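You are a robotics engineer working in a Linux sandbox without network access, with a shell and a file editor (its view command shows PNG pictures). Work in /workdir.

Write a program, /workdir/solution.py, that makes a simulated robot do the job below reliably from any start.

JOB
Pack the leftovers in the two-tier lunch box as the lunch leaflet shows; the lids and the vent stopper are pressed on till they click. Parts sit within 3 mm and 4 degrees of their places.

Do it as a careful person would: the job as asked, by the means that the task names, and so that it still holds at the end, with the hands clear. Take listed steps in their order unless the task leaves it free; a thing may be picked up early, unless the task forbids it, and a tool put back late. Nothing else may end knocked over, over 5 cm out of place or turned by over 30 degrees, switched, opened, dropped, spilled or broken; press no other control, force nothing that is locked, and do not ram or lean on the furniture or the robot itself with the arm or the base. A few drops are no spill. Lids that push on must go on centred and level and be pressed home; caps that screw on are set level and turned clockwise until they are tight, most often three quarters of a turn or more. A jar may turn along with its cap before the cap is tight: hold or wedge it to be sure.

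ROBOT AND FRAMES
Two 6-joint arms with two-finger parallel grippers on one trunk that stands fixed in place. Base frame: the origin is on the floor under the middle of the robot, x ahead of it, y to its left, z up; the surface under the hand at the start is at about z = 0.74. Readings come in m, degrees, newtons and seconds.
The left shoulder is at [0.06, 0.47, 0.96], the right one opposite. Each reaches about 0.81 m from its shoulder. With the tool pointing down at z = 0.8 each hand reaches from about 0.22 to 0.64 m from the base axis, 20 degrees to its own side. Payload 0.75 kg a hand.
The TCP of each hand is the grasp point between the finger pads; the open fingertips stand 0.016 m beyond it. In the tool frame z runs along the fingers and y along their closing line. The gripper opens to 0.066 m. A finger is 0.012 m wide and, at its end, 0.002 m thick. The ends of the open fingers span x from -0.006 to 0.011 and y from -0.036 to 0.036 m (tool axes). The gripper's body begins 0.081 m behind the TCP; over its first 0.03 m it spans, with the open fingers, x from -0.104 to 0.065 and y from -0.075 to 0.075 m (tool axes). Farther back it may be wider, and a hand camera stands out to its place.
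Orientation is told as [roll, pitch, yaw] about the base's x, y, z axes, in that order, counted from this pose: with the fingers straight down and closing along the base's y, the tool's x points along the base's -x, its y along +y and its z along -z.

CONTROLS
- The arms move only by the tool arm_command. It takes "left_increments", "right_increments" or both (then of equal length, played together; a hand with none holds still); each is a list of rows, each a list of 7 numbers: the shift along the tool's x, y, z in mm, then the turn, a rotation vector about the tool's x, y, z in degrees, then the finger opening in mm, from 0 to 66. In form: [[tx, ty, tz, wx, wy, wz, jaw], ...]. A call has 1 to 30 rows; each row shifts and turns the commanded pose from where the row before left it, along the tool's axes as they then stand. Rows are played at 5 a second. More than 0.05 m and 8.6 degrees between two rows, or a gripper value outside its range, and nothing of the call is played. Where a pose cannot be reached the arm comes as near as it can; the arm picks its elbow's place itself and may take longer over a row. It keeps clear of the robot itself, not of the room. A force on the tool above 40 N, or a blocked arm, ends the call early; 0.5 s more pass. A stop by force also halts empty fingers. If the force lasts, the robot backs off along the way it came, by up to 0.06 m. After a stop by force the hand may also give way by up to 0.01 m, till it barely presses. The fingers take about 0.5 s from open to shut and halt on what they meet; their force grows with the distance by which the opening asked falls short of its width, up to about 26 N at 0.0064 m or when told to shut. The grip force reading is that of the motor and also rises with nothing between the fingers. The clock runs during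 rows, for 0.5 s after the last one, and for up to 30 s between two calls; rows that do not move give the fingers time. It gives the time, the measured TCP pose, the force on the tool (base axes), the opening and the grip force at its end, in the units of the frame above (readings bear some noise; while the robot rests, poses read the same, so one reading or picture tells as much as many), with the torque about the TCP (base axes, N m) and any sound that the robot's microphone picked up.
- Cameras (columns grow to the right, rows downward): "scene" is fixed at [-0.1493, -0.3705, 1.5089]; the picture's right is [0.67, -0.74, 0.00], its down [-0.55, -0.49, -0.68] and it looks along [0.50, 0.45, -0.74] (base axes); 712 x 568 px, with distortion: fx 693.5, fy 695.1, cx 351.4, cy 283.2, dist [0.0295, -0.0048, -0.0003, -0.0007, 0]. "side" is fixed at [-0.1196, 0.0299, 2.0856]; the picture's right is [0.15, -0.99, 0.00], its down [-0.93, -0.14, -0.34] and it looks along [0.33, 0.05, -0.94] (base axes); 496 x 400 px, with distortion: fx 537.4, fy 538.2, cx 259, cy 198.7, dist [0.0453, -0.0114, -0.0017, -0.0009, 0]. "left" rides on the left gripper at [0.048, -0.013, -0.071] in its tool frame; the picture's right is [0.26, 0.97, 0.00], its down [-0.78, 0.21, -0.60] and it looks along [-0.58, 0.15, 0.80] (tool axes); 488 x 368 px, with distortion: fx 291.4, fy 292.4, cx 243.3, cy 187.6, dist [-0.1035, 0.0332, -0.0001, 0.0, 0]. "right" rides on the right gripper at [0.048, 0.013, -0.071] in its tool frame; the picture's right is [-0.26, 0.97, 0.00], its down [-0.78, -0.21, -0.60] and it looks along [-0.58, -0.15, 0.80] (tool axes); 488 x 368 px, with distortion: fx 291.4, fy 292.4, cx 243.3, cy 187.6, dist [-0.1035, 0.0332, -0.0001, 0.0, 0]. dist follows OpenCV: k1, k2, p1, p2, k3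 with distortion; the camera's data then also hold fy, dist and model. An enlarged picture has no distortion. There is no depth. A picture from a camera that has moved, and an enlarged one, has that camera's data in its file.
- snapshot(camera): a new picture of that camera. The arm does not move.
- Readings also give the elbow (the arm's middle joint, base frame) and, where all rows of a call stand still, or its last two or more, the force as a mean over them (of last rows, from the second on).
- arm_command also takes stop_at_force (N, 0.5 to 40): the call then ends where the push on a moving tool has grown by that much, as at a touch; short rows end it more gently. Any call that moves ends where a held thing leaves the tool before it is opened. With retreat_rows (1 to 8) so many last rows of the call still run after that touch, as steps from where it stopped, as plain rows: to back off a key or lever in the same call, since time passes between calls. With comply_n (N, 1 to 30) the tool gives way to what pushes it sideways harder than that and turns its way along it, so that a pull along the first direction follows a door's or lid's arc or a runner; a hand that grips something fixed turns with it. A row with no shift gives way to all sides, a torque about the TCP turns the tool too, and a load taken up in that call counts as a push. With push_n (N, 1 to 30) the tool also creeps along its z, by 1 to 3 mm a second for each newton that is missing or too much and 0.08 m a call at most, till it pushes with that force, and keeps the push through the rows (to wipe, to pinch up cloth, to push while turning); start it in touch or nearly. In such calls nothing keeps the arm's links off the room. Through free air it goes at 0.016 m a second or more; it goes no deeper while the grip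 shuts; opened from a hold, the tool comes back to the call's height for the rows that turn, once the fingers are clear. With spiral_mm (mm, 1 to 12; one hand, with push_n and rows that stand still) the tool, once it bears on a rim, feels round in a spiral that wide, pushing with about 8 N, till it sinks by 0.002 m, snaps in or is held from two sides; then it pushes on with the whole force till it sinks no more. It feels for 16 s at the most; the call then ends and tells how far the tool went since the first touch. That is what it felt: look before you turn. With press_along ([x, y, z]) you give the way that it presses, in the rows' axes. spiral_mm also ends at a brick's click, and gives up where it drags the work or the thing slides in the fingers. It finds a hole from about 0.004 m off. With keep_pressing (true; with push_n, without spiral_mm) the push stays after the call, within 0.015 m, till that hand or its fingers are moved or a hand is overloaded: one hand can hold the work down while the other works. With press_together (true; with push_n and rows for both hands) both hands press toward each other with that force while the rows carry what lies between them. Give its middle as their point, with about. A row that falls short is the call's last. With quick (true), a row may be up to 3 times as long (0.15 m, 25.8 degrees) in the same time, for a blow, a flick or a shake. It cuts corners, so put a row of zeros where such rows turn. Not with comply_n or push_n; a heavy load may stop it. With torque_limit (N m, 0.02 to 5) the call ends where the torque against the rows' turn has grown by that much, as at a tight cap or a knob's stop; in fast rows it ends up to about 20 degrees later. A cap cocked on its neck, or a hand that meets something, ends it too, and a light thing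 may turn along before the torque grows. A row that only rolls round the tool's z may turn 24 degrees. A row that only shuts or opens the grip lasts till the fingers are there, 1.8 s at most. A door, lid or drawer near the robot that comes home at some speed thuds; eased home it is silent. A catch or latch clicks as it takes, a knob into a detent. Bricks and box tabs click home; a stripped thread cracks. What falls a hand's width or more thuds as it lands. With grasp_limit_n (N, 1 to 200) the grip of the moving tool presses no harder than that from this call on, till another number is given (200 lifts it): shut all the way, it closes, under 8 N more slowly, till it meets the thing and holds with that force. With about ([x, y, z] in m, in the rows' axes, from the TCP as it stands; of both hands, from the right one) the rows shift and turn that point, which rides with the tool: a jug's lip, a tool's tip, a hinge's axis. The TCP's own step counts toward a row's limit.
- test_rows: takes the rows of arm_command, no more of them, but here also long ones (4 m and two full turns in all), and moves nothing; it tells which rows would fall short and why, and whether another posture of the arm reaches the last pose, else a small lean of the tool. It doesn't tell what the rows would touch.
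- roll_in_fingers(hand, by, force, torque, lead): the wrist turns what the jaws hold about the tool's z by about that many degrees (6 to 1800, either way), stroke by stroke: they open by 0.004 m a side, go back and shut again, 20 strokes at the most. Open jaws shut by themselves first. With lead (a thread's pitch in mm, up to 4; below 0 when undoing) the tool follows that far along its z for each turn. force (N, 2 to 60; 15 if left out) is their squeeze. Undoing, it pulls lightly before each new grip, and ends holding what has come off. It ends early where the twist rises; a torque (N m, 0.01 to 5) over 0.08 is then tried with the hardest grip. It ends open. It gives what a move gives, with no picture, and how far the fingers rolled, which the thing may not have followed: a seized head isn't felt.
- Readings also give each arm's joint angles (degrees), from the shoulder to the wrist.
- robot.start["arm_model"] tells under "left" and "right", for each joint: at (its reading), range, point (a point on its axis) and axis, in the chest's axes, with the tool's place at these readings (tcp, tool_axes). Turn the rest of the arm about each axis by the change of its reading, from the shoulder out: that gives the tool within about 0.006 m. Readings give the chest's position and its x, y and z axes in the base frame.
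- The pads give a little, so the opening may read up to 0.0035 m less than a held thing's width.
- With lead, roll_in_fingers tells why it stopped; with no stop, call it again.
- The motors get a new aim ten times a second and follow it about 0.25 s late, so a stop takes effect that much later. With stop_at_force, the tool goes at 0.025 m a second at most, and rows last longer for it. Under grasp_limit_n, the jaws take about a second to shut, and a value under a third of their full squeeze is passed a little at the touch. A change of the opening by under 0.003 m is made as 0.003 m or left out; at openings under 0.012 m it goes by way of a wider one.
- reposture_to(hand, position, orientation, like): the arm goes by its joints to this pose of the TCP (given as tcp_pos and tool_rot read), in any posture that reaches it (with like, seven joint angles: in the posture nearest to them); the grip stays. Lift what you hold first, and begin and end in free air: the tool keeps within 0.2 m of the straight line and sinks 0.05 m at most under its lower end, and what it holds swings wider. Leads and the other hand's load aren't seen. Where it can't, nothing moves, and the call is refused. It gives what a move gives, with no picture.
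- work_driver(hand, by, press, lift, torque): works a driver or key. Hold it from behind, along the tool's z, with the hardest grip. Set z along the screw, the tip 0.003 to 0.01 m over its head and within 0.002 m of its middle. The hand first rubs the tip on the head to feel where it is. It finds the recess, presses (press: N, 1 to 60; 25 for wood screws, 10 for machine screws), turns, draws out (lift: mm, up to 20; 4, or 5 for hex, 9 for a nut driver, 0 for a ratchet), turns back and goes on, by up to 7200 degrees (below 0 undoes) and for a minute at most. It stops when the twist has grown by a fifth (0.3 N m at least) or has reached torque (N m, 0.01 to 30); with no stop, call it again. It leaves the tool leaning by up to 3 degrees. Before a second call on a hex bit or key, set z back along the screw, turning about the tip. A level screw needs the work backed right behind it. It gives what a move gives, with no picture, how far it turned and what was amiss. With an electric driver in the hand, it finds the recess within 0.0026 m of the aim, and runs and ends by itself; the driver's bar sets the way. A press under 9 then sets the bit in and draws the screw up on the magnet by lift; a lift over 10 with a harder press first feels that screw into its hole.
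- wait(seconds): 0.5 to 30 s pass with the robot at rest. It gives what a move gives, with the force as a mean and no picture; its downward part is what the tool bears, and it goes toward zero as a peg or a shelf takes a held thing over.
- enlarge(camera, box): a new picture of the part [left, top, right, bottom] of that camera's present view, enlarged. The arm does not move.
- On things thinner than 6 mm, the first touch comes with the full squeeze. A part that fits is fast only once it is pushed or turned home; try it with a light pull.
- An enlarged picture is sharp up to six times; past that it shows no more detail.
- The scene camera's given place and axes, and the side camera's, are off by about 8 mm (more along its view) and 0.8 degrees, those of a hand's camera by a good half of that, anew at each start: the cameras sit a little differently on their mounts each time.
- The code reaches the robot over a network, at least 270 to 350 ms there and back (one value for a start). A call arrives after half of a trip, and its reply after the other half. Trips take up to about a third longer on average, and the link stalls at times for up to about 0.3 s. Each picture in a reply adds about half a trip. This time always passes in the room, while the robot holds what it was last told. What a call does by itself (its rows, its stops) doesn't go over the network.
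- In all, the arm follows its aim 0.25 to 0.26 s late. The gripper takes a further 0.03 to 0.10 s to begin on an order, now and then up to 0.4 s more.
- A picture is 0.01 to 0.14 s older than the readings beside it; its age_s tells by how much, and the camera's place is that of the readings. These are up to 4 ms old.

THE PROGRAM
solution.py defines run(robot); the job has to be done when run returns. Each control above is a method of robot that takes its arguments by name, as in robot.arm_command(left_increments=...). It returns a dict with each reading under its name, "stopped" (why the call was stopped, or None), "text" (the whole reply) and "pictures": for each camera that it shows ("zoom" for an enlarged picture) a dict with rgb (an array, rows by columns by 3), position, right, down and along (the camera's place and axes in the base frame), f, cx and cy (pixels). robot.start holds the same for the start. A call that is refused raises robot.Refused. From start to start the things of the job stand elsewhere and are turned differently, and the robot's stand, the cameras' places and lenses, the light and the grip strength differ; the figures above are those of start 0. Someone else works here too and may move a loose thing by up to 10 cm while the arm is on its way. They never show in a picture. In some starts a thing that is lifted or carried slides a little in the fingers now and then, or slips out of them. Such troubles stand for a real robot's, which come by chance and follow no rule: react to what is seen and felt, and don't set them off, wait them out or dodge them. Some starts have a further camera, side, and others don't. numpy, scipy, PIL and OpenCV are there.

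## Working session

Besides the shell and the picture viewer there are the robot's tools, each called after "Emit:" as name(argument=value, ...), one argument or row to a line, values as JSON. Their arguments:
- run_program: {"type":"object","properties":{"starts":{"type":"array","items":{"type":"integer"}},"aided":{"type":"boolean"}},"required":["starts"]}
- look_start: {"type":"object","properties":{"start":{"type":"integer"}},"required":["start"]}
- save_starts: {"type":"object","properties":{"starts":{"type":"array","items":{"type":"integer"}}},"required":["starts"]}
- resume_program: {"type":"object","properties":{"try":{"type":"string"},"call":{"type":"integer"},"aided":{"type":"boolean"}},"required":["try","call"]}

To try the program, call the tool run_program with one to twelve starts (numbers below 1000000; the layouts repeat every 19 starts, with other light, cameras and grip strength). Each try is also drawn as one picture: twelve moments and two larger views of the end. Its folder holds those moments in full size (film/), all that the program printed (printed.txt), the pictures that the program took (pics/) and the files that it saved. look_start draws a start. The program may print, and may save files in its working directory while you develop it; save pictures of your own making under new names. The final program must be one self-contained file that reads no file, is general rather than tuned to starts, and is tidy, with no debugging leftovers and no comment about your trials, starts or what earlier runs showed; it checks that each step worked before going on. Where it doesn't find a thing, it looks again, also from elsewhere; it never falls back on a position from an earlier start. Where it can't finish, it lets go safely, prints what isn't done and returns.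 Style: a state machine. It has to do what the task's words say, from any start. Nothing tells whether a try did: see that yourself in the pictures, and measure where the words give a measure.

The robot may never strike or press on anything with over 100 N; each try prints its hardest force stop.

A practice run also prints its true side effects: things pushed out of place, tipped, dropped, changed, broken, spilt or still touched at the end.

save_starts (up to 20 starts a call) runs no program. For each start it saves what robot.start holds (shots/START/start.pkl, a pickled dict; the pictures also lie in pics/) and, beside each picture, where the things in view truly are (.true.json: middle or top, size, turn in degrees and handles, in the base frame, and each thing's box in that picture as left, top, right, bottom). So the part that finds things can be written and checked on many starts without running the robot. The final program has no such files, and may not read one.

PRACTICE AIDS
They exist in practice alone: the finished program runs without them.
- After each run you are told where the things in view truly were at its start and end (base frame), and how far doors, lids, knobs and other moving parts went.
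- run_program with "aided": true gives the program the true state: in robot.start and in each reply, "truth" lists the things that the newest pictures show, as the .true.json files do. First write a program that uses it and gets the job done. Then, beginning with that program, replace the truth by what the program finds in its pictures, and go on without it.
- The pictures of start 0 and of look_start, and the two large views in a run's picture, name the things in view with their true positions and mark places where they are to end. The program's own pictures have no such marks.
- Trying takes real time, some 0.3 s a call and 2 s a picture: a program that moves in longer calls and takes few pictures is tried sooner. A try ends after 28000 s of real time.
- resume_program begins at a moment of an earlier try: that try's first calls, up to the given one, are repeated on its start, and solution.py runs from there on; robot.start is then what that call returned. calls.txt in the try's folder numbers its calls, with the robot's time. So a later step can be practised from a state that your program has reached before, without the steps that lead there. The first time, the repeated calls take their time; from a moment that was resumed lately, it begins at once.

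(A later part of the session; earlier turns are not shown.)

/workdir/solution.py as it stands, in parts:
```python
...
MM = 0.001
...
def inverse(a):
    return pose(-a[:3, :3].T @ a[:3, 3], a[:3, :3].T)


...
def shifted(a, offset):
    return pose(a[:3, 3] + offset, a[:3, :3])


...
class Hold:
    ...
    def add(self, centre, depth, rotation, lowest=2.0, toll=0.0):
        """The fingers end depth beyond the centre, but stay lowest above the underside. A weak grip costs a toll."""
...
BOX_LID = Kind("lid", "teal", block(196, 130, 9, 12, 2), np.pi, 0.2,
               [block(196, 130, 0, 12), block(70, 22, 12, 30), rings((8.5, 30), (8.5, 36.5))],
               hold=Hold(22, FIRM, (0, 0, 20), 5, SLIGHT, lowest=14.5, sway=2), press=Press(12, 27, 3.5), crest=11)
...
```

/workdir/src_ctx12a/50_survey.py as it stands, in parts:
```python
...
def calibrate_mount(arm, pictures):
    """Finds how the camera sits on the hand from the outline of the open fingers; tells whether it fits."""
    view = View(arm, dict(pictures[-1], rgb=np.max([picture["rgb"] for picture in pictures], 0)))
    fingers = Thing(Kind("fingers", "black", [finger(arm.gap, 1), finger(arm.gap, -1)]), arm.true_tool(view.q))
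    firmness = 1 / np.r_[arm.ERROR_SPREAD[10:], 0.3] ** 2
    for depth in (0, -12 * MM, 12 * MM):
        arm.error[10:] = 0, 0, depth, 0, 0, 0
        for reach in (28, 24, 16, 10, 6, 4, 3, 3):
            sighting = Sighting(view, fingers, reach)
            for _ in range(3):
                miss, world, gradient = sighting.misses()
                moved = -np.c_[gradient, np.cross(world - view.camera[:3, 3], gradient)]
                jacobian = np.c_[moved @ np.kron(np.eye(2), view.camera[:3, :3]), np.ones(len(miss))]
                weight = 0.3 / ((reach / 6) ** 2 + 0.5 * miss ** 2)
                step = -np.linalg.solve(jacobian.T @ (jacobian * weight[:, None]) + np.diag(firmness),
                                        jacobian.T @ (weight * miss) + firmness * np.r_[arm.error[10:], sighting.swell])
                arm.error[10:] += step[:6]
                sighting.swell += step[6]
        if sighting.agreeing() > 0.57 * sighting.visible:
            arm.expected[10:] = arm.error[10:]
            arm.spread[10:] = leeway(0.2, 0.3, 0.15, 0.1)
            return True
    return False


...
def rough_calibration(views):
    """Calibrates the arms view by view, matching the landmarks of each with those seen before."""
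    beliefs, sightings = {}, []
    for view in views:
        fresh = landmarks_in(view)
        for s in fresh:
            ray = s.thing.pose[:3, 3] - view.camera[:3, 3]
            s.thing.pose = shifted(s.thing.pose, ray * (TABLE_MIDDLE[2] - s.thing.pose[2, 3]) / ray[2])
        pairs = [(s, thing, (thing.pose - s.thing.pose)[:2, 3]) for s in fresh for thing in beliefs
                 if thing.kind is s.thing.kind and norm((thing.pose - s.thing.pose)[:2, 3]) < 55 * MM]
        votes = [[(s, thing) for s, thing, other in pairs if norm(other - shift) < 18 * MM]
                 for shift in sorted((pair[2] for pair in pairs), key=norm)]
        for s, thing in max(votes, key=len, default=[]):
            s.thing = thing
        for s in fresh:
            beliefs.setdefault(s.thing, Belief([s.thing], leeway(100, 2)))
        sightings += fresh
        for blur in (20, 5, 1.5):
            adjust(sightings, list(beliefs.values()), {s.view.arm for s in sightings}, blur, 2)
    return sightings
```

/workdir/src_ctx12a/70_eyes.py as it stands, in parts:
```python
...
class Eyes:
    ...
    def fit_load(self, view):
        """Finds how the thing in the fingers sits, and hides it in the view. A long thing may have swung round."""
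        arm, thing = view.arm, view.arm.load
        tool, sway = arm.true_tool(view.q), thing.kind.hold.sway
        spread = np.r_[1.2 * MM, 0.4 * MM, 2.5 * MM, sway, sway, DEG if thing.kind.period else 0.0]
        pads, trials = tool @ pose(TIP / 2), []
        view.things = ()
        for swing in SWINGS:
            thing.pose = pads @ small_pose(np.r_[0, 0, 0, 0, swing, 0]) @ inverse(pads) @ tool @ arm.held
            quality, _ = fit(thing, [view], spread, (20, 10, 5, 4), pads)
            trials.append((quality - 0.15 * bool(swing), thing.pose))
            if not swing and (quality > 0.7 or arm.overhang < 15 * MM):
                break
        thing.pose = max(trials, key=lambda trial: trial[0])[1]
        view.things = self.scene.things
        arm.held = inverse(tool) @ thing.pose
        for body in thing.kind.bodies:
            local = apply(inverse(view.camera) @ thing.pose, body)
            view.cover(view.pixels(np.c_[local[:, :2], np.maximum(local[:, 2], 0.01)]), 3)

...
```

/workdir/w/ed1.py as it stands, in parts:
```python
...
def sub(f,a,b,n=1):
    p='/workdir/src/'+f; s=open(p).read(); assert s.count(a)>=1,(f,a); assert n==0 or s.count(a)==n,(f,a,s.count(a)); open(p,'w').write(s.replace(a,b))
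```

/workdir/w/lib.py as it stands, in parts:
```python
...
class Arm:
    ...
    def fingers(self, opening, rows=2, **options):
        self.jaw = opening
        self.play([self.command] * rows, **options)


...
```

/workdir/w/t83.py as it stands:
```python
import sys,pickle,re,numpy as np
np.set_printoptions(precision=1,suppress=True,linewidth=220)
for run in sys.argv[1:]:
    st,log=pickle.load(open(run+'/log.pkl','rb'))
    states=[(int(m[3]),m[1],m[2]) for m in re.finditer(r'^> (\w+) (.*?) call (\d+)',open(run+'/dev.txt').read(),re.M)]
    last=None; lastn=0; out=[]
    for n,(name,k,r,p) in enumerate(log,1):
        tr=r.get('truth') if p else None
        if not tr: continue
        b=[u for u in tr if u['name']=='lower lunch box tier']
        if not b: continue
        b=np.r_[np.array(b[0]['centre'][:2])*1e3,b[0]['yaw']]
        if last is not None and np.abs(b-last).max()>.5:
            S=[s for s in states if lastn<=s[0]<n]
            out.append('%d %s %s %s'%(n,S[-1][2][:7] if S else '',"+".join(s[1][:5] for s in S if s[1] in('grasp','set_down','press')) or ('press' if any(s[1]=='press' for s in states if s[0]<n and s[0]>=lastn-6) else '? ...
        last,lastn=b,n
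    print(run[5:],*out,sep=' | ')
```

```bash
cd /workdir && for d in runs/030_*; do echo == $d; awk '/^> /{p=($0 ~ /^> (grasp|carry|set_down|check|tick_off|press) (lid|upper tier) /)} p && /load|gap|RESULT|lower|OFF/' $d/dev.txt | cut -c1-150; done; python3 w/t83.py runs/030_*
```

```text
== runs/030_start1003
  gap 2.3 (0.4 0.0 -0.3|0.0 0.0 0.0)
  load q1.00 seen0.01 (0.4 -0.0 -0.3|0.0 0.0 -0.0) gap 2.3
  load q1.00 seen0.01 (0.4 0.0 -0.3|-0.0 -0.0 -0.0) gap 2.3
  lower 484 entry 12 (0.4 0.9 -0.8|0.1 0.1 -0.0) F [ 2.3 -3.7 -0.4]
  RESULT upper tier [-0.   0.2 48. ] yaw 0.2 TRUE [-0.  0. 48.] yaw 1 tilt 0 corr 0 setb 0
  gap 21.2 (0.7 0.0 -0.1|0.0 0.0 0.0)
  load q0.79 seen0.21 (0.5 -0.1 -0.6|0.1 -0.2 -0.1) gap 21.2
  load q1.00 seen0.21 (0.0 -0.1 -0.6|0.2 -0.1 0.1) gap 21.2
  lower 915 entry 10 (-0.5 0.7 0.0|0.1 0.0 0.1) F [-3.5  6.  -2.6]
  lower 927 entry 10 (0.2 -0.1 1.0|-0.2 -0.1 -0.1) F [-1.4  2.3  0.1]
  RESULT lid [-1.8 -0.9 45. ] yaw 0.2  corr 0 setb 0
== runs/030_start1006
  gap 2.2 (-0.6 0.0 -0.1|0.0 0.0 0.0)
  load q0.00 seen0.00 (-0.6 0.0 -0.1|-0.0 0.0 0.0) gap 2.2
  load q0.00 seen0.00 (-0.6 0.0 -0.1|-0.0 -0.0 0.0) gap 2.2
  lower 438 entry 12 (0.0 -0.7 0.5|-0.1 -0.0 -0.2) F [-0.7  0.2 -1.4]
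  RESULT upper tier [ 0.3  0.4 47.9] yaw -0.0 TRUE [ 1.1  0.9 48. ] yaw 0 tilt 0 corr 0 setb 0
  gap 21.0 (-0.1 0.0 0.4|0.0 0.0 0.0)
  load q1.00 seen0.21 (-1.0 0.2 2.2|-0.3 -0.5 0.0) gap 21.0
  load q1.00 seen0.20 (-1.6 0.2 2.4|-0.4 -0.4 -0.0) gap 21.0
  lower 971 entry 10 (-0.0 0.7 -1.3|0.2 0.2 0.0) F [ 0.5 -1.1 -1.2]
  lower 982 entry 10 (-0.6 0.2 1.7|-0.0 0.0 0.1) F [-1.1  1.  -1.4]
  RESULT lid [-1.2  0.8 45. ] yaw 0.2  corr 0 setb 0
== runs/030_start1007
  gap 2.3 (0.7 0.0 -0.3|0.0 0.0 0.0)
  load q1.00 seen0.01 (0.7 0.0 -0.3|-0.0 -0.0 -0.0) gap 2.3
  load q1.00 seen0.01 (0.7 0.0 -0.3|0.0 -0.0 -0.0) gap 2.3
  lower 620 entry 12 (0.3 0.6 -0.1|-0.0 -0.1 -0.2) F [ 0.6  0.8 -2. ]
  RESULT upper tier [-1.2 -0.2 48. ] yaw -0.2 TRUE [-1. -0. 48.] yaw 0 tilt 0 corr 0 setb 0
  gap 21.3 (-0.4 0.0 0.1|0.0 0.0 0.0)
  load q0.98 seen0.20 (-0.9 0.2 0.1|-0.5 0.2 0.1) gap 21.3
  load q0.97 seen0.20 (-1.7 0.3 -0.0|-0.6 0.4 0.3) gap 21.3
  lower 1290 entry 10 (-0.2 0.3 0.6|-0.1 -0.3 -0.3) F [ 2.1 -1.7 -0.7]
  lower 1304 entry 10 (0.9 0.2 1.3|0.2 -0.2 -0.1) F [-0.7  0.5  1.5]
  RESULT lid [ 1.5 -0.3 45. ] yaw 0.1  corr 0 setb 0
== runs/030_start1009
  gap 2.2 (-0.8 0.0 -0.4|0.0 0.0 0.0)
  load q0.27 seen0.14 (-1.3 -0.2 -0.3|0.3 -0.6 0.0) gap 2.2
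  load q0.23 seen0.14 (-1.2 -0.3 -0.3|0.4 -0.5 -0.0) gap 2.2
  lower 642 entry 12 (0.2 -0.0 -1.0|0.0 0.0 -0.0) F [ 0.5  0.  -1.6]
  RESULT upper tier [-0.5 -0.5 47.9] yaw 0.3 TRUE [ 0.  0. 48.] yaw 0 tilt 0 corr 0 setb 0
  gap 21.1 (-0.5 0.0 -0.3|0.0 0.0 0.0)
  load q0.81 seen0.24 (-1.1 0.2 -0.7|-0.4 -0.1 0.1) gap 21.1
  load q1.00 seen0.25 (-1.5 0.1 -0.4|-0.4 -0.2 -0.1) gap 21.1
  lower 1309 entry 10 (-0.3 0.5 -1.5|0.2 0.1 0.0) F [-3.5  4.7 -3.6]
  lower 1321 entry 10 (-0.1 0.7 1.4|-0.1 -0.0 -0.1) F [-3.9  4.6 -1.3]
  RESULT lid [-3.6 -1.1 45. ] yaw 0.2  corr 1 setb 0
== runs/030_start20
  gap 2.5 (0.7 0.0 -0.4|0.0 0.0 0.0)
  load q1.00 seen0.01 (0.7 0.0 -0.4|0.0 0.0 -0.0) gap 2.5
  load q1.00 seen0.01 (0.7 0.0 -0.4|-0.0 0.0 -0.0) gap 2.5
  lower 622 entry 12 (0.7 -0.0 -0.0|-0.0 -0.0 -0.0) F [ 1.  -1.4 -2.6]
  RESULT upper tier [ 1.5  0.5 48. ] yaw -0.0 TRUE [ 0.  1. 48.] yaw 0 tilt 0 corr 0 setb 0
  gap 21.1 (0.1 0.0 -0.0|0.0 0.0 0.0)
  load q0.78 seen0.22 (-0.5 0.4 -0.1|-0.7 -0.4 -0.1) gap 21.1
  load q1.00 seen0.22 (-1.2 0.4 0.1|-0.6 -0.3 -0.1) gap 21.1
  lower 1156 entry 10 (0.6 0.3 -1.5|0.1 -0.1 -0.0) F [ 2.9 -3.4 -1. ]
  lower 1168 entry 10 (0.4 -0.9 1.1|-0.3 0.1 0.1) F [ 1.7 -2.8  2.5]
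  RESULT lid [-3.  -0.3 45. ] yaw -0.1  corr 1 setb 0
== runs/030_start21
  gap 2.2 (0.1 0.0 0.7|0.0 0.0 0.0)
  load q0.07 seen0.14 (0.1 0.0 0.7|-0.0 -0.0 0.0) gap 2.2
  load q0.07 seen0.14 (0.1 -0.0 0.7|-0.0 -0.0 -0.0) gap 2.2
  lower 558 entry 12 (-0.2 0.8 -0.4|0.2 0.1 -0.0) F [ 0.3 -0.5 -1.3]
  RESULT upper tier [ 0.4  0.1 48. ] yaw 0.1 TRUE [ 0.  0. 48.] yaw 0 tilt 0 corr 0 setb 0
  gap 21.1 (-0.1 0.0 -0.2|0.0 0.0 0.0)
  load q0.81 seen0.21 (-0.7 0.3 0.1|-0.6 -0.3 0.3) gap 21.1
  load q1.00 seen0.22 (-1.1 0.3 0.3|-0.5 -0.3 0.1) gap 21.1
  lower 1147 entry 10 (-0.6 0.3 -1.1|0.1 0.0 -0.2) F [-1.1  1.5 -0.6]
  lower 1160 entry 10 (0.0 -0.1 1.3|-0.2 -0.2 -0.2) F [-0.9  1.5  0.8]
  RESULT lid [-2.2 -0.6 45. ] yaw 0.2  corr 0 setb 0
== runs/030_start22
  gap 2.3 (0.9 0.0 0.0|0.0 0.0 0.0)
  load q1.00 seen0.01 (0.9 -0.0 0.0|-0.0 -0.0 -0.0) gap 2.3
  load q1.00 seen0.01 (0.9 -0.0 0.0|-0.0 -0.0 -0.0) gap 2.3
  lower 457 entry 10 (0.1 -0.2 -0.5|0.1 0.0 0.0) F [-0.7  0.8 -3.6]
  RESULT upper tier [ 0.6  0.7 48. ] yaw 0.3 TRUE [ 0.  0. 48.] yaw 1 tilt 0 corr 0 setb 0
  gap 21.2 (-0.7 0.0 -0.0|0.0 0.0 0.0)
  load q0.93 seen0.22 (-0.3 0.5 0.2|-1.0 -0.6 -0.2) gap 21.1
  load q1.00 seen0.22 (-1.2 0.3 0.4|-0.7 -0.5 0.1) gap 21.1
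  lower 1153 entry 10 (0.5 -1.0 -1.5|-0.0 0.0 -0.0) F [ 3.6 -3.9 -0.3]
  lower 1167 entry 10 (0.5 0.1 1.1|0.1 -0.0 0.0) F [-3.4  4.  -0.5]
  RESULT lid [ 0.2 -0.3 45.1] yaw 0.2  corr 0 setb 0
== runs/030_start28
  gap 2.2 (0.2 0.0 0.5|0.0 0.0 0.0)
  load q0.31 seen0.17 (0.4 -0.2 0.8|0.3 0.2 0.0) gap 2.2
  load q0.33 seen0.17 (0.4 -0.2 1.0|0.3 0.1 -0.1) gap 2.2
  lower 817 entry 12 (-0.0 0.2 -0.8|0.2 0.1 0.1) F [-0.7  0.4 -2.1]
  RESULT upper tier [-0.7 -0.6 47.9] yaw -0.0 TRUE [-1. -1. 48.] yaw 0 tilt 0 corr 0 setb 0
  gap 21.1 (-0.5 0.0 0.2|0.0 0.0 0.0)
  load q1.00 seen0.22 (-0.9 0.3 0.3|-0.4 -0.0 -0.0) gap 21.1
  load q0.83 seen0.22 (-2.4 0.3 0.0|-0.4 -0.6 0.0) gap 21.1
  lower 1529 entry 10 (-0.2 1.0 -0.1|0.2 -0.0 -0.0) F [-1.2  1.3 -1.2]
  lower 1543 entry 10 (-0.0 0.5 1.6|-0.1 -0.1 0.1) F [ 0.1 -0.9  0. ]
  RESULT lid [-3.2  0.4 45. ] yaw 0.3  corr 1 setb 0
== runs/030_start5
  gap 2.4 (-0.6 0.0 0.2|0.0 0.0 0.0)
  load q1.00 seen0.01 (-0.6 -0.0 0.2|0.0 -0.0 0.0) gap 2.4
  load q1.00 seen0.01 (-0.6 -0.0 0.2|-0.0 -0.0 -0.0) gap 2.4
  lower 569 entry 12 (-0.5 -0.3 0.6|-0.0 -0.2 -0.0) F [ 0.2 -0.5 -2.3]
  RESULT upper tier [ 0.1 -0.8 48. ] yaw 0.1 TRUE [ 0.  0. 48.] yaw 0 tilt 0 corr 0 setb 0
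  gap 21.3 (0.3 0.0 0.1|0.0 0.0 0.0)
  load q0.97 seen0.20 (0.4 0.1 0.2|-0.2 0.2 0.0) gap 21.3
  load q0.84 seen0.20 (0.3 0.0 0.2|-0.3 0.2 0.0) gap 21.3
  lower 1399 entry 10 (-0.7 0.7 0.2|-0.0 0.3 0.1) F [-2.6  1.4 -1.8]
  lower 1412 entry 10 (0.2 -0.0 1.6|-0.1 -0.1 -0.0) F [-0.9 -0.3  1.9]
  RESULT lid [-0.9 -2.1 45. ] yaw 0.0  corr 0 setb 0
030_start1003
030_start1006 | 68 divider set_d [0, 1, 0] | 478 divider set_d [0, 2, 0]
030_start1007 | 68 divider set_d [-1, 0, 0] | 1295 lid set_d+press [0, 1, 0] | 1315 lid press [0, -1, 0]
030_start1009 | 68 divider set_d [-1, 1, 0] | 397 chicken grasp+set_d [-1, 0, 0] | 722 divider set_d [0, 1, 0] | 1333 lid press [0, -1, 0]
030_start20 | 70 divider set_d [-1, 1, 1] | 628 upper t set_d [0, -1, 0] | 1161 lid set_d+press [1, 1, 0]
030_start21 | 68 divider set_d [-1, 1, 0]
030_start22 | 65 divider set_d [-1, 1, 0] | 491 divider set_d [0, 1, 0] | 761 closed  press [0, -1, 0]
030_start28 | 66 divider set_d [0, 1, 0] | 503 chicken set_d [0, 1, 0] | 1534 lid set_d+press [-2, 0, 0]
030_start5 | 69 divider set_d [-2, -1, -1] | 312 chicken set_d [-1, 1, 1] | 1404 lid set_d+press [-2, 1, 0] | 1423 lid press [0, -1, 0] | 1542 vent st press [1, 0, 0]
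```

```bash
cd /workdir/w && cat > ed2.py <<'EOF'
from ed1 import sub
sub('70_eyes.py','''        thing.pose = max(trials, key=lambda trial: trial[0])[1]
        view.things = self.scene.things
        arm.held = inverse(tool) @ thing.pose
''','''        held = inverse(tool) @ max(trials, key=lambda trial: trial[0])[1]
        slide = (held - arm.held)[0, 3]
        if thing.kind is BOX_LID and abs(slide) < 2.5 * MM:  # its ends are hardly in view
            held = shifted(held, (-0.8 * slide, 0, 0))
        arm.held, thing.pose, view.things = held, tool @ held, self.scene.things
''')
EOF
python3 ed2.py && cd .. && ./build.sh && awk 'length>120' solution.py | wc -l && sed -n '/def fit_load/,/def misses/p' solution.py && grep -n "open(\|pickle\|truth\|dbg\|print(" solution.py; python3 - <<'EOF'
import ast,re,collections
src=open('/workdir/solution.py').read()
t=ast.parse(src)
names=collections.Counter(re.findall(r'[A-Za-z_]\w*',src))
defs=set()
for n in ast.walk(t):
    if isinstance(n,(ast.FunctionDef,ast.ClassDef)): defs.add(n.name)
    if isinstance(n,ast.Name) and isinstance(n.ctx,ast.Store): defs.add(n.id)
    if isinstance(n,ast.Attribute) and isinstance(n.ctx,ast.Store): defs.add(n.attr)
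    if isinstance(n,ast.arg): defs.add(n.arg)
print('once:',[d for d in defs if names[d]<2])
# unused locals/args per function
for f in ast.walk(t):
    if isinstance(f,ast.FunctionDef):
        st={n.id for n in ast.walk(f) if isinstance(n,ast.Name) and isinstance(n.ctx,ast.Store)}|{a.arg for a in f.args.args}
        ld={n.id for n in ast.walk(f) if isinstance(n,ast.Name) and isinstance(n.ctx,ast.Load)}
        u=st-ld-{'_','self'}
        if u: print(f.name,u)
st={n.attr for n in ast.walk(t) if isinstance(n,ast.Attribute) and isinstance(n.ctx,ast.Store)}
ld={n.attr for n in ast.walk(t) if isinstance(n,ast.Attribute) and isinstance(n.ctx,ast.Load)}
print('attr unused',st-ld)
EOF
```

```text
0
    def fit_load(self, view):
        """Finds how the thing in the fingers sits, and hides it in the view. A long thing may have swung round."""
        arm, thing = view.arm, view.arm.load
        tool, sway = arm.true_tool(view.q), thing.kind.hold.sway
        spread = np.r_[1.2 * MM, 0.4 * MM, 2.5 * MM, sway, sway, DEG if thing.kind.period else 0.0]
        pads, trials = tool @ pose(TIP / 2), []
        view.things = ()
        for swing in SWINGS:
            thing.pose = pads @ small_pose(np.r_[0, 0, 0, 0, swing, 0]) @ inverse(pads) @ tool @ arm.held
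            quality, _ = fit(thing, [view], spread, (20, 10, 5, 4), pads)
            trials.append((quality - 0.15 * bool(swing), thing.pose))
            if not swing and (quality > 0.7 or arm.overhang < 15 * MM):
                break
        held = inverse(tool) @ max(trials, key=lambda trial: trial[0])[1]
        slide = (held - arm.held)[0, 3]
        if thing.kind is BOX_LID and abs(slide) < 2.5 * MM:  # its ends are hardly in view
            held = shifted(held, (-0.8 * slide, 0, 0))
        arm.held, thing.pose, view.things = held, tool @ held, self.scene.things
        for body in thing.kind.bodies:
            local = apply(inverse(view.camera) @ thing.pose, body)
            view.cover(view.pixels(np.c_[local[:, :2], np.maximum(local[:, 2], 0.01)]), 3)

    def misses(self, thing):
509:    def footprint(self):
1078:    def in_the_open(self):
1509:        things = [thing for thing in self.scene.in_the_open() if thing.kind not in FIXTURES]
1545:            group = [member for member in self.scene.in_the_open() if member.packed]
1654:        return [thing for thing in self.scene.in_the_open() if thing.packed and thing.kind in LOOSE]
2077:            print("Not done:", ", ".join(step.kind.name for step in self.todo))
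2079:            print("Perhaps out of place:", ", ".join(kind.name for kind in self.doubtful))
2081:            print("The lunch box is packed.")
once: []
attr unused set()
```

```bash
cd /workdir/w && cat > ed2.py <<'EOF'
from ed1 import sub
sub('50_survey.py','''from the outline of the open fingers; tells whether it fits."""''','''from the outline of the open fingers."""''')
sub('50_survey.py','''            return True
    return False
''','''            return
''')
sub('50_survey.py','''blur, 2)
    return sightings
''','''blur, 2)
''')
EOF
python3 ed2.py && cd .. && ./build.sh && cat src/50_survey.py | sed -n 8,35p && tail -8 src/50_survey.py && rm -rf src_ctx13a && cp -r src src_ctx13a
```

```text
def calibrate_mount(arm, pictures):
    """Finds how the camera sits on the hand from the outline of the open fingers."""
    view = View(arm, dict(pictures[-1], rgb=np.max([picture["rgb"] for picture in pictures], 0)))
    fingers = Thing(Kind("fingers", "black", [finger(arm.gap, 1), finger(arm.gap, -1)]), arm.true_tool(view.q))
    firmness = 1 / np.r_[arm.ERROR_SPREAD[10:], 0.3] ** 2
    for depth in (0, -12 * MM, 12 * MM):
        arm.error[10:] = 0, 0, depth, 0, 0, 0
        for reach in (28, 24, 16, 10, 6, 4, 3, 3):
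            sighting = Sighting(view, fingers, reach)
            for _ in range(3):
                miss, world, gradient = sighting.misses()
                moved = -np.c_[gradient, np.cross(world - view.camera[:3, 3], gradient)]
                jacobian = np.c_[moved @ np.kron(np.eye(2), view.camera[:3, :3]), np.ones(len(miss))]
                weight = 0.3 / ((reach / 6) ** 2 + 0.5 * miss ** 2)
                step = -np.linalg.solve(jacobian.T @ (jacobian * weight[:, None]) + np.diag(firmness),
                                        jacobian.T @ (weight * miss) + firmness * np.r_[arm.error[10:], sighting.swell])
                arm.error[10:] += step[:6]
                sighting.swell += step[6]
        if sighting.agreeing() > 0.57 * sighting.visible:
            arm.expected[10:] = arm.error[10:]
            arm.spread[10:] = leeway(0.2, 0.3, 0.15, 0.1)
            return


def landmarks_in(view):
    """Sightings of the small things that cannot be mistaken, even with the camera's place in doubt."""
    found = []
                 for shift in sorted((pair[2] for pair in pairs), key=norm)]
        for s, thing in max(votes, key=len, default=[]):
            s.thing = thing
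        for s in fresh:
            beliefs.setdefault(s.thing, Belief([s.thing], leeway(100, 2)))
        sightings += fresh
        for blur in (20, 5, 1.5):
            adjust(sightings, list(beliefs.values()), {s.view.arm for s in sightings}, blur, 2)
```

Emit:
run_program(
  starts=[1010,1011,1012,1013,1014,1015,1016,1017,1018,1019],
)

```text
start 1010: the program ran to its end; ended at 3048 s after 1520 calls; force stops 0; side effects: none; picture: runs/031_start1010/film.png
truly, at the start (base frame, m): lower lunch box tier middle [0.403, 0.14, 0.767], turned -91.0 degrees; upper lunch box tier middle [0.476, 0.37, 0.771], turned -90.0 degrees; divider middle [0.32, 0.513, 0.762], turned -90.0 degrees; leftover chicken piece middle [0.283, -0.055, 0.755], turned -95.0 degrees; leftover spinach clump middle [0.356, -0.038, 0.752], turned -90.0 degrees; rice ball middle [0.356, -0.172, 0.76], turned -90.0 degrees; sauce pot middle [0.425, -0.022, 0.757], turned 29.0 degrees; fluted cup middle [0.6, -0.112, 0.751], turned 106.0 degrees; small plum middle [0.513, -0.184, 0.759], turned -90.0 degrees; divider middle [0.462, 0.529, 0.762], turned -100.0 degrees; leftover chicken piece middle [0.283, -0.16, 0.755], turned -85.0 degrees; leftover spinach clump middle [0.376, -0.089, 0.752], turned -164.0 degrees; rice ball middle [0.356, -0.242, 0.76], turned -10.0 degrees; sauce pot middle [0.434, -0.106, 0.757], turned -90.0 degrees; fluted cup middle [0.689, -0.168, 0.751], turned 35.0 degrees; small plum middle [0.522, -0.268, 0.759], turned 86.0 degrees
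truly, at the end (base frame, m): lower lunch box tier middle [0.405, 0.137, 0.767], turned -91.0 degrees; upper lunch box tier middle [0.406, 0.137, 0.815], turned -91.0 degrees; divider middle [0.406, 0.137, 0.762], turned -91.0 degrees; leftover chicken piece middle [0.437, 0.188, 0.755], turned -91.0 degrees; leftover spinach clump middle [0.438, 0.187, 0.774], turned -33.0 degrees; rice ball middle [0.436, 0.086, 0.76], turned -62.0 degrees; sauce pot middle [0.436, 0.187, 0.811], turned 132.0 degrees; fluted cup middle [0.436, 0.085, 0.809], turned -60.0 degrees; small plum middle [0.434, 0.085, 0.817], turned -40.0 degrees; divider middle [0.407, 0.137, 0.816], turned -91.0 degrees; leftover chicken piece middle [0.375, 0.188, 0.755], turned -92.0 degrees; leftover spinach clump middle [0.374, 0.188, 0.774], turned 104.0 degrees; rice ball middle [0.373, 0.087, 0.76], turned 30.0 degrees; sauce pot middle [0.376, 0.188, 0.811], turned 11.0 degrees; fluted cup middle [0.374, 0.086, 0.809], turned -111.0 degrees; small plum middle [0.373, 0.087, 0.817], turned 133.0 degrees
Not done: vent stopper

start 1011: the program ran to its end; ended at 2723 s after 1402 calls; force stops 0; side effects: none; picture: runs/031_start1011/film.png
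truly, at the start (base frame, m): lower lunch box tier middle [0.329, 0.091, 0.767], turned -90.0 degrees; upper lunch box tier middle [0.426, 0.32, 0.771], turned -90.0 degrees; divider middle [0.27, 0.463, 0.762], turned -90.0 degrees; leftover chicken piece middle [0.233, -0.105, 0.755], turned -95.0 degrees; leftover spinach clump middle [0.306, -0.088, 0.752], turned -90.0 degrees; rice ball middle [0.306, -0.222, 0.76], turned -90.0 degrees; sauce pot middle [0.44, -0.075, 0.757], turned 167.0 degrees; fluted cup middle [0.545, -0.19, 0.751], turned -80.0 degrees; small plum middle [0.444, -0.24, 0.759], turned 9.0 degrees; divider middle [0.426, 0.463, 0.762], turned -90.0 degrees; leftover chicken piece middle [0.233, -0.21, 0.755], turned -85.0 degrees; leftover spinach clump middle [0.29, -0.151, 0.752], turned -163.0 degrees; rice ball middle [0.306, -0.292, 0.76], turned -10.0 degrees; sauce pot middle [0.4, -0.16, 0.757], turned 36.0 degrees; fluted cup middle [0.646, -0.242, 0.751], turned -9.0 degrees; small plum middle [0.463, -0.296, 0.759], turned -90.0 degrees
truly, at the end (base frame, m): lower lunch box tier middle [0.328, 0.089, 0.767], turned -89.0 degrees; upper lunch box tier middle [0.328, 0.089, 0.815], turned -89.0 degrees; divider middle [0.328, 0.089, 0.762], turned -89.0 degrees; leftover chicken piece middle [0.358, 0.141, 0.755], turned -88.0 degrees; leftover spinach clump middle [0.359, 0.142, 0.774], turned -32.0 degrees; rice ball middle [0.359, 0.038, 0.76], turned -116.0 degrees; sauce pot middle [0.358, 0.142, 0.811], turned 113.0 degrees; fluted cup middle [0.359, 0.039, 0.809], turned 178.0 degrees; small plum middle [0.359, 0.04, 0.817], turned 4.0 degrees; divider middle [0.327, 0.09, 0.816], turned -89.0 degrees; leftover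 chicken piece middle [0.296, 0.141, 0.755], turned -90.0 degrees; leftover spinach clump middle [0.297, 0.141, 0.774], turned 80.0 degrees; rice ball middle [0.298, 0.039, 0.76], turned -78.0 degrees; sauce pot middle [0.296, 0.14, 0.811], turned 53.0 degrees; fluted cup middle [0.297, 0.038, 0.809], turned -18.0 degrees; lunch box lid middle [0.328, 0.089, 0.854], turned -89.0 degrees
The lunch box is packed.

start 1012: the program ran to its end; ended at 3790 s after 2109 calls; force stops 0; side effects: none; picture: runs/031_start1012/film.png
truly, at the start (base frame, m): lower lunch box tier middle [0.397, 0.121, 0.767], turned -88.0 degrees; upper lunch box tier middle [0.426, 0.37, 0.771], turned -90.0 degrees; divider middle [0.27, 0.513, 0.762], turned -90.0 degrees; leftover chicken piece middle [0.233, -0.055, 0.755], turned -95.0 degrees; leftover spinach clump middle [0.306, -0.038, 0.752], turned -90.0 degrees; rice ball middle [0.306, -0.172, 0.76], turned -90.0 degrees; sauce pot middle [0.384, -0.038, 0.757], turned -90.0 degrees; fluted cup middle [0.551, -0.162, 0.751], turned 101.0 degrees; small plum middle [0.463, -0.184, 0.759], turned -90.0 degrees; divider middle [0.426, 0.513, 0.762], turned -90.0 degrees; leftover chicken piece middle [0.233, -0.16, 0.755], turned -85.0 degrees; leftover spinach clump middle [0.324, -0.091, 0.752], turned -70.0 degrees; rice ball middle [0.289, -0.249, 0.76], turned 131.0 degrees; sauce pot middle [0.451, -0.026, 0.757], turned 40.0 degrees; fluted cup middle [0.463, -0.114, 0.755], turned -90.0 degrees; small plum middle [0.463, -0.246, 0.759], turned -90.0 degrees
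truly, at the end (base frame, m): lower lunch box tier middle [0.395, 0.12, 0.767], turned -90.0 degrees; upper lunch box tier middle [0.394, 0.119, 0.815], turned -90.0 degrees; divider middle [0.394, 0.119, 0.816], turned -89.0 degrees; leftover chicken piece middle [0.428, 0.17, 0.755], turned -90.0 degrees; leftover spinach clump middle [0.427, 0.169, 0.774], turned -129.0 degrees; rice ball middle [0.427, 0.069, 0.76], turned -119.0 degrees; sauce pot middle [0.363, 0.169, 0.811], turned -122.0 degrees; fluted cup middle [0.366, 0.067, 0.809], turned 8.0 degrees; divider middle [0.394, 0.12, 0.762], turned -89.0 degrees; leftover chicken piece middle [0.366, 0.169, 0.755], turned -88.0 degrees; leftover spinach clump middle [0.365, 0.168, 0.774], turned 157.0 degrees; rice ball middle [0.366, 0.067, 0.76], turned 154.0 degrees; sauce pot middle [0.426, 0.17, 0.811], turned 87.0 degrees; fluted cup middle [0.427, 0.069, 0.809], turned 58.0 degrees; lunch box lid middle [0.394, 0.119, 0.854], turned -90.0 degrees; vent stopper middle [0.394, 0.119, 0.875], turned 41.0 degrees
The lunch box is packed.

start 1013: the program ran to its end; ended at 2564 s after 1354 calls; force stops 1, the hardest at 56 N; side effects: none; picture: runs/031_start1013/film.png
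truly, at the start (base frame, m): lower lunch box tier middle [0.382, 0.13, 0.767], turned -92.0 degrees; upper lunch box tier middle [0.426, 0.37, 0.771], turned -90.0 degrees; divider middle [0.27, 0.513, 0.762], turned -90.0 degrees; leftover chicken piece middle [0.233, -0.055, 0.755], turned -95.0 degrees; leftover spinach clump middle [0.306, -0.038, 0.752], turned -90.0 degrees; rice ball middle [0.326, -0.18, 0.76], turned -2.0 degrees; sauce pot middle [0.365, -0.028, 0.757], turned -124.0 degrees; fluted cup middle [0.463, -0.04, 0.755], turned -90.0 degrees; small plum middle [0.463, -0.184, 0.759], turned -90.0 degrees; divider middle [0.426, 0.513, 0.762], turned -90.0 degrees; leftover chicken piece middle [0.233, -0.16, 0.755], turned -85.0 degrees; leftover spinach clump middle [0.306, -0.106, 0.752], turned -10.0 degrees; rice ball middle [0.306, -0.242, 0.76], turned -10.0 degrees; sauce pot middle [0.372, -0.094, 0.757], turned -167.0 degrees; fluted cup middle [0.547, -0.111, 0.751], turned 168.0 degrees; small plum middle [0.463, -0.246, 0.759], turned -90.0 degrees
truly, at the end (base frame, m): lower lunch box tier middle [0.38, 0.13, 0.767], turned -92.0 degrees; upper lunch box tier middle [0.38, 0.129, 0.815], turned 88.0 degrees; divider middle [0.38, 0.13, 0.816], turned -92.0 degrees; leftover chicken piece middle [0.414, 0.179, 0.755], turned -92.0 degrees; leftover spinach clump middle [0.414, 0.179, 0.774], turned -34.0 degrees; rice ball middle [0.409, 0.077, 0.76], turned 146.0 degrees; sauce pot middle [0.413, 0.179, 0.811], turned 157.0 degrees; fluted cup middle [0.41, 0.077, 0.809], turned 61.0 degrees; small plum middle [0.409, 0.077, 0.817], turned -46.0 degrees; divider middle [0.381, 0.13, 0.762], turned -92.0 degrees; leftover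 chicken piece middle [0.351, 0.183, 0.755], turned -91.0 degrees; leftover spinach clump middle [0.351, 0.182, 0.774], turned -149.0 degrees; rice ball middle [0.347, 0.081, 0.76], turned 139.0 degrees; sauce pot middle [0.351, 0.182, 0.811], turned -145.0 degrees; fluted cup middle [0.347, 0.079, 0.809], turned 46.0 degrees; lunch box lid middle [0.38, 0.129, 0.854], turned -92.0 degrees
The lunch box is packed.

start 1014: the program ran to its end; ended at 2781 s after 1341 calls; force stops 0; side effects: none; picture: runs/031_start1014/film.png
truly, at the start (base frame, m): lower lunch box tier middle [0.43, 0.224, 0.767], turned -94.0 degrees; upper lunch box tier middle [0.476, 0.47, 0.771], turned -90.0 degrees; divider middle [0.32, 0.613, 0.762], turned -90.0 degrees; leftover chicken piece middle [0.283, 0.045, 0.755], turned -95.0 degrees; leftover spinach clump middle [0.356, 0.062, 0.752], turned -90.0 degrees; rice ball middle [0.356, -0.072, 0.76], turned -90.0 degrees; sauce pot middle [0.434, 0.062, 0.757], turned -90.0 degrees; fluted cup middle [0.513, 0.06, 0.755], turned -90.0 degrees; small plum middle [0.513, -0.084, 0.759], turned -90.0 degrees; divider middle [0.466, 0.624, 0.762], turned -106.0 degrees; leftover chicken piece middle [0.283, -0.06, 0.755], turned -85.0 degrees; leftover spinach clump middle [0.384, 0.015, 0.752], turned -8.0 degrees; rice ball middle [0.334, -0.146, 0.76], turned -157.0 degrees; sauce pot middle [0.434, -0.006, 0.757], turned -90.0 degrees; fluted cup middle [0.513, -0.014, 0.755], turned -90.0 degrees; small plum middle [0.513, -0.146, 0.759], turned -90.0 degrees
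truly, at the end (base frame, m): lower lunch box tier middle [0.431, 0.223, 0.767], turned -93.0 degrees; upper lunch box tier middle [0.431, 0.224, 0.815], turned 87.0 degrees; divider middle [0.431, 0.224, 0.816], turned -93.0 degrees; leftover chicken piece middle [0.465, 0.274, 0.755], turned -92.0 degrees; leftover spinach clump middle [0.465, 0.272, 0.774], turned -121.0 degrees; rice ball middle [0.46, 0.171, 0.76], turned -64.0 degrees; sauce pot middle [0.464, 0.274, 0.811], turned 180.0 degrees; small plum middle [0.459, 0.171, 0.817], turned -49.0 degrees; divider middle [0.431, 0.224, 0.762], turned -93.0 degrees; leftover chicken piece middle [0.402, 0.276, 0.755], turned -94.0 degrees; leftover spinach clump middle [0.403, 0.275, 0.774], turned -85.0 degrees; rice ball middle [0.399, 0.174, 0.76], turned -107.0 degrees; sauce pot middle [0.403, 0.276, 0.811], turned -53.0 degrees; fluted cup middle [0.398, 0.174, 0.809], turned 152.0 degrees; small plum middle [0.397, 0.173, 0.817], turned 24.0 degrees; lunch box lid middle [0.431, 0.224, 0.854], turned -93.0 degrees
The lunch box is packed.

start 1015: the program ran to its end; ended at 2851 s after 1429 calls; force stops 0; side effects: none; picture: runs/031_start1015/film.png
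truly, at the start (base frame, m): lower lunch box tier middle [0.375, 0.119, 0.767], turned -93.0 degrees; upper lunch box tier middle [0.476, 0.37, 0.771], turned -90.0 degrees; divider middle [0.32, 0.513, 0.762], turned -90.0 degrees; leftover chicken piece middle [0.269, -0.063, 0.755], turned -94.0 degrees; leftover spinach clump middle [0.366, -0.045, 0.752], turned -87.0 degrees; rice ball middle [0.344, -0.179, 0.76], turned -89.0 degrees; sauce pot middle [0.42, -0.044, 0.757], turned -89.0 degrees; fluted cup middle [0.634, -0.207, 0.751], turned 85.0 degrees; small plum middle [0.501, -0.189, 0.759], turned -89.0 degrees; divider middle [0.476, 0.513, 0.762], turned -90.0 degrees; leftover chicken piece middle [0.271, -0.168, 0.755], turned -84.0 degrees; leftover spinach clump middle [0.343, -0.113, 0.752], turned -9.0 degrees; rice ball middle [0.345, -0.249, 0.76], turned -9.0 degrees; sauce pot middle [0.421, -0.112, 0.757], turned -89.0 degrees; fluted cup middle [0.493, -0.05, 0.755], turned -65.0 degrees; small plum middle [0.502, -0.251, 0.759], turned -89.0 degrees
truly, at the end (base frame, m): lower lunch box tier middle [0.375, 0.117, 0.767], turned -92.0 degrees; upper lunch box tier middle [0.374, 0.117, 0.815], turned -92.0 degrees; divider middle [0.375, 0.117, 0.762], turned -92.0 degrees; leftover chicken piece middle [0.409, 0.167, 0.755], turned -91.0 degrees; leftover spinach clump middle [0.408, 0.166, 0.774], turned -107.0 degrees; rice ball middle [0.404, 0.064, 0.76], turned -102.0 degrees; sauce pot middle [0.407, 0.168, 0.811], turned -152.0 degrees; fluted cup middle [0.342, 0.067, 0.809], turned -80.0 degrees; small plum middle [0.405, 0.065, 0.817], turned -29.0 degrees; divider middle [0.374, 0.118, 0.816], turned -92.0 degrees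; leftover chicken piece middle [0.345, 0.168, 0.755], turned -93.0 degrees; leftover spinach clump middle [0.345, 0.167, 0.774], turned -118.0 degrees; rice ball middle [0.342, 0.067, 0.76], turned -20.0 degrees; sauce pot middle [0.345, 0.17, 0.811], turned -76.0 degrees; fluted cup middle [0.405, 0.066, 0.809], turned 98.0 degrees; small plum middle [0.342, 0.067, 0.817], turned -67.0 degrees
The lunch box is packed.

start 1016: the program ran to its end; ended at 2666 s after 1544 calls; force stops 0; side effects: none; picture: runs/031_start1016/film.png
truly, at the start (base frame, m): lower lunch box tier middle [0.385, 0.106, 0.767], turned -178.0 degrees; upper lunch box tier middle [0.426, 0.32, 0.771], turned -90.0 degrees; divider middle [0.27, 0.463, 0.762], turned -90.0 degrees; leftover chicken piece middle [0.227, -0.098, 0.755], turned -99.0 degrees; leftover spinach clump middle [0.301, -0.086, 0.752], turned -94.0 degrees; rice ball middle [0.291, -0.22, 0.76], turned -94.0 degrees; sauce pot middle [0.372, -0.073, 0.757], turned 157.0 degrees; fluted cup middle [0.451, -0.186, 0.755], turned -112.0 degrees; small plum middle [0.446, -0.244, 0.759], turned -94.0 degrees; divider middle [0.426, 0.463, 0.762], turned -90.0 degrees; leftover chicken piece middle [0.219, -0.202, 0.755], turned -89.0 degrees; leftover spinach clump middle [0.319, -0.149, 0.752], turned -162.0 degrees; rice ball middle [0.285, -0.29, 0.76], turned -14.0 degrees; sauce pot middle [0.373, -0.16, 0.757], turned -94.0 degrees; fluted cup middle [0.562, -0.223, 0.751], turned 48.0 degrees; small plum middle [0.441, -0.306, 0.759], turned -94.0 degrees
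truly, at the end (base frame, m): lower lunch box tier middle [0.384, 0.106, 0.767], turned -179.0 degrees; upper lunch box tier middle [0.384, 0.106, 0.815], turned 1.0 degrees; divider middle [0.383, 0.105, 0.816], turned -179.0 degrees; leftover chicken piece middle [0.333, 0.073, 0.755], turned -1.0 degrees; leftover spinach clump middle [0.334, 0.071, 0.774], turned -102.0 degrees; rice ball middle [0.436, 0.077, 0.76], turned -29.0 degrees; sauce pot middle [0.332, 0.073, 0.811], turned -152.0 degrees; fluted cup middle [0.435, 0.075, 0.809], turned -83.0 degrees; divider middle [0.385, 0.105, 0.762], turned -179.0 degrees; leftover chicken piece middle [0.333, 0.136, 0.755], turned 0.0 degrees; leftover spinach clump middle [0.334, 0.136, 0.774], turned 39.0 degrees; rice ball middle [0.434, 0.138, 0.76], turned 39.0 degrees; sauce pot middle [0.33, 0.136, 0.811], turned -74.0 degrees; fluted cup middle [0.434, 0.138, 0.809], turned -12.0 degrees; lunch box lid middle [0.384, 0.106, 0.854], turned 1.0 degrees; vent stopper middle [0.384, 0.106, 0.875], turned -119.0 degrees
The lunch box is packed.

start 1017: the program ran to its end; ended at 2589 s after 1333 calls; force stops 0; side effects: none; picture: runs/031_start1017/film.png
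truly, at the start (base frame, m): lower lunch box tier middle [0.398, 0.13, 0.767], turned -90.0 degrees; upper lunch box tier middle [0.476, 0.37, 0.771], turned -90.0 degrees; divider middle [0.32, 0.513, 0.762], turned -90.0 degrees; leftover chicken piece middle [0.27, -0.056, 0.755], turned -93.0 degrees; leftover spinach clump middle [0.342, -0.037, 0.752], turned -88.0 degrees; rice ball middle [0.346, -0.17, 0.76], turned -88.0 degrees; sauce pot middle [0.433, -0.016, 0.757], turned 123.0 degrees; fluted cup middle [0.661, -0.142, 0.751], turned -27.0 degrees; small plum middle [0.504, -0.178, 0.759], turned -88.0 degrees; divider middle [0.476, 0.513, 0.762], turned -90.0 degrees; leftover chicken piece middle [0.273, -0.161, 0.755], turned -83.0 degrees; leftover spinach clump middle [0.335, -0.093, 0.752], turned 19.0 degrees; rice ball middle [0.348, -0.24, 0.76], turned -8.0 degrees; sauce pot middle [0.413, -0.103, 0.757], turned -42.0 degrees; fluted cup middle [0.501, -0.108, 0.755], turned -88.0 degrees; small plum middle [0.486, -0.254, 0.759], turned 79.0 degrees
truly, at the end (base frame, m): lower lunch box tier middle [0.397, 0.13, 0.767], turned -90.0 degrees; upper lunch box tier middle [0.398, 0.131, 0.815], turned -90.0 degrees; divider middle [0.397, 0.131, 0.762], turned -90.0 degrees; leftover chicken piece middle [0.429, 0.181, 0.755], turned -89.0 degrees; leftover spinach clump middle [0.429, 0.181, 0.774], turned -43.0 degrees; rice ball middle [0.428, 0.079, 0.76], turned -52.0 degrees; sauce pot middle [0.428, 0.182, 0.811], turned 113.0 degrees; fluted cup middle [0.366, 0.08, 0.809], turned 74.0 degrees; small plum middle [0.43, 0.079, 0.817], turned -7.0 degrees; divider middle [0.398, 0.131, 0.816], turned -90.0 degrees; leftover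 chicken piece middle [0.366, 0.181, 0.755], turned -91.0 degrees; leftover spinach clump middle [0.367, 0.181, 0.774], turned -98.0 degrees; rice ball middle [0.367, 0.08, 0.76], turned 10.0 degrees; sauce pot middle [0.366, 0.182, 0.811], turned 16.0 degrees; fluted cup middle [0.429, 0.08, 0.809], turned -4.0 degrees; small plum middle [0.366, 0.08, 0.817], turned 114.0 degrees
The lunch box is packed.

start 1018: the program ran to its end; ended at 2735 s after 1299 calls; force stops 0; side effects: none; picture: runs/031_start1018/film.png
truly, at the start (base frame, m): lower lunch box tier middle [0.473, 0.084, 0.767], turned -96.0 degrees; upper lunch box tier middle [0.526, 0.32, 0.771], turned -90.0 degrees; divider middle [0.37, 0.463, 0.762], turned -90.0 degrees; leftover chicken piece middle [0.333, -0.105, 0.755], turned -95.0 degrees; leftover spinach clump middle [0.406, -0.088, 0.752], turned -90.0 degrees; rice ball middle [0.406, -0.222, 0.76], turned -90.0 degrees; sauce pot middle [0.462, -0.081, 0.757], turned -33.0 degrees; fluted cup middle [0.637, -0.203, 0.751], turned 77.0 degrees; small plum middle [0.563, -0.234, 0.759], turned -90.0 degrees; divider middle [0.526, 0.463, 0.762], turned -90.0 degrees; leftover chicken piece middle [0.333, -0.21, 0.755], turned -85.0 degrees; leftover spinach clump middle [0.406, -0.156, 0.752], turned -10.0 degrees; rice ball middle [0.406, -0.292, 0.76], turned -10.0 degrees; sauce pot middle [0.484, -0.156, 0.757], turned -90.0 degrees; fluted cup middle [0.563, -0.164, 0.755], turned -90.0 degrees; small plum middle [0.569, -0.318, 0.759], turned -134.0 degrees
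truly, at the end (base frame, m): lower lunch box tier middle [0.469, 0.089, 0.767], turned -98.0 degrees; upper lunch box tier middle [0.468, 0.09, 0.815], turned -98.0 degrees; divider middle [0.468, 0.09, 0.816], turned -97.0 degrees; leftover chicken piece middle [0.508, 0.135, 0.755], turned -97.0 degrees; leftover spinach clump middle [0.507, 0.134, 0.774], turned -20.0 degrees; rice ball middle [0.495, 0.034, 0.76], turned -36.0 degrees; sauce pot middle [0.505, 0.136, 0.811], turned 85.0 degrees; fluted cup middle [0.431, 0.043, 0.809], turned 149.0 degrees; small plum middle [0.492, 0.034, 0.817], turned -57.0 degrees; divider middle [0.468, 0.089, 0.762], turned -98.0 degrees; leftover chicken piece middle [0.445, 0.142, 0.755], turned -98.0 degrees; leftover spinach clump middle [0.446, 0.142, 0.774], turned -127.0 degrees; rice ball middle [0.432, 0.041, 0.76], turned 54.0 degrees; sauce pot middle [0.444, 0.144, 0.811], turned -38.0 degrees; fluted cup middle [0.492, 0.034, 0.809], turned -34.0 degrees; small plum middle [0.431, 0.043, 0.817], turned -67.0 degrees
The lunch box is packed.

start 1019: the program ran to its end; ended at 2747 s after 1287 calls; force stops 0; side effects: none; picture: runs/031_start1019/film.png
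truly, at the start (base frame, m): lower lunch box tier middle [0.387, 0.004, 0.767], turned 174.0 degrees; upper lunch box tier middle [0.426, 0.27, 0.771], turned -90.0 degrees; divider middle [0.27, 0.413, 0.762], turned -90.0 degrees; leftover chicken piece middle [0.233, -0.155, 0.755], turned -95.0 degrees; leftover spinach clump middle [0.306, -0.138, 0.752], turned -90.0 degrees; rice ball middle [0.306, -0.272, 0.76], turned -90.0 degrees; sauce pot middle [0.384, -0.138, 0.757], turned -90.0 degrees; fluted cup middle [0.561, -0.263, 0.751], turned -179.0 degrees; small plum middle [0.463, -0.284, 0.759], turned -90.0 degrees; divider middle [0.426, 0.413, 0.762], turned -90.0 degrees; leftover chicken piece middle [0.233, -0.26, 0.755], turned -85.0 degrees; leftover spinach clump middle [0.306, -0.206, 0.752], turned -10.0 degrees; rice ball middle [0.306, -0.342, 0.76], turned -10.0 degrees; sauce pot middle [0.384, -0.206, 0.757], turned -90.0 degrees; fluted cup middle [0.463, -0.214, 0.755], turned -90.0 degrees; small plum middle [0.463, -0.346, 0.759], turned -90.0 degrees
truly, at the end (base frame, m): lower lunch box tier middle [0.386, 0.007, 0.767], turned 174.0 degrees; upper lunch box tier middle [0.387, 0.007, 0.815], turned -6.0 degrees; divider middle [0.387, 0.007, 0.816], turned -6.0 degrees; leftover chicken piece middle [0.332, -0.02, 0.755], turned -6.0 degrees; leftover spinach clump middle [0.332, -0.019, 0.774], turned -152.0 degrees; rice ball middle [0.434, -0.029, 0.76], turned -23.0 degrees; sauce pot middle [0.332, -0.018, 0.811], turned 13.0 degrees; fluted cup middle [0.44, 0.031, 0.809], turned -154.0 degrees; small plum middle [0.435, -0.027, 0.817], turned -65.0 degrees; divider middle [0.386, 0.006, 0.762], turned 174.0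 degrees; leftover chicken piece middle [0.338, 0.043, 0.755], turned -6.0 degrees; leftover spinach clump middle [0.338, 0.043, 0.774], turned -78.0 degrees; rice ball middle [0.44, 0.033, 0.76], turned 0.0 degrees; sauce pot middle [0.338, 0.043, 0.811], turned -106.0 degrees; fluted cup middle [0.435, -0.028, 0.809], turned -50.0 degrees; small plum middle [0.441, 0.031, 0.817], turned -43.0 degrees
The lunch box is packed.
```

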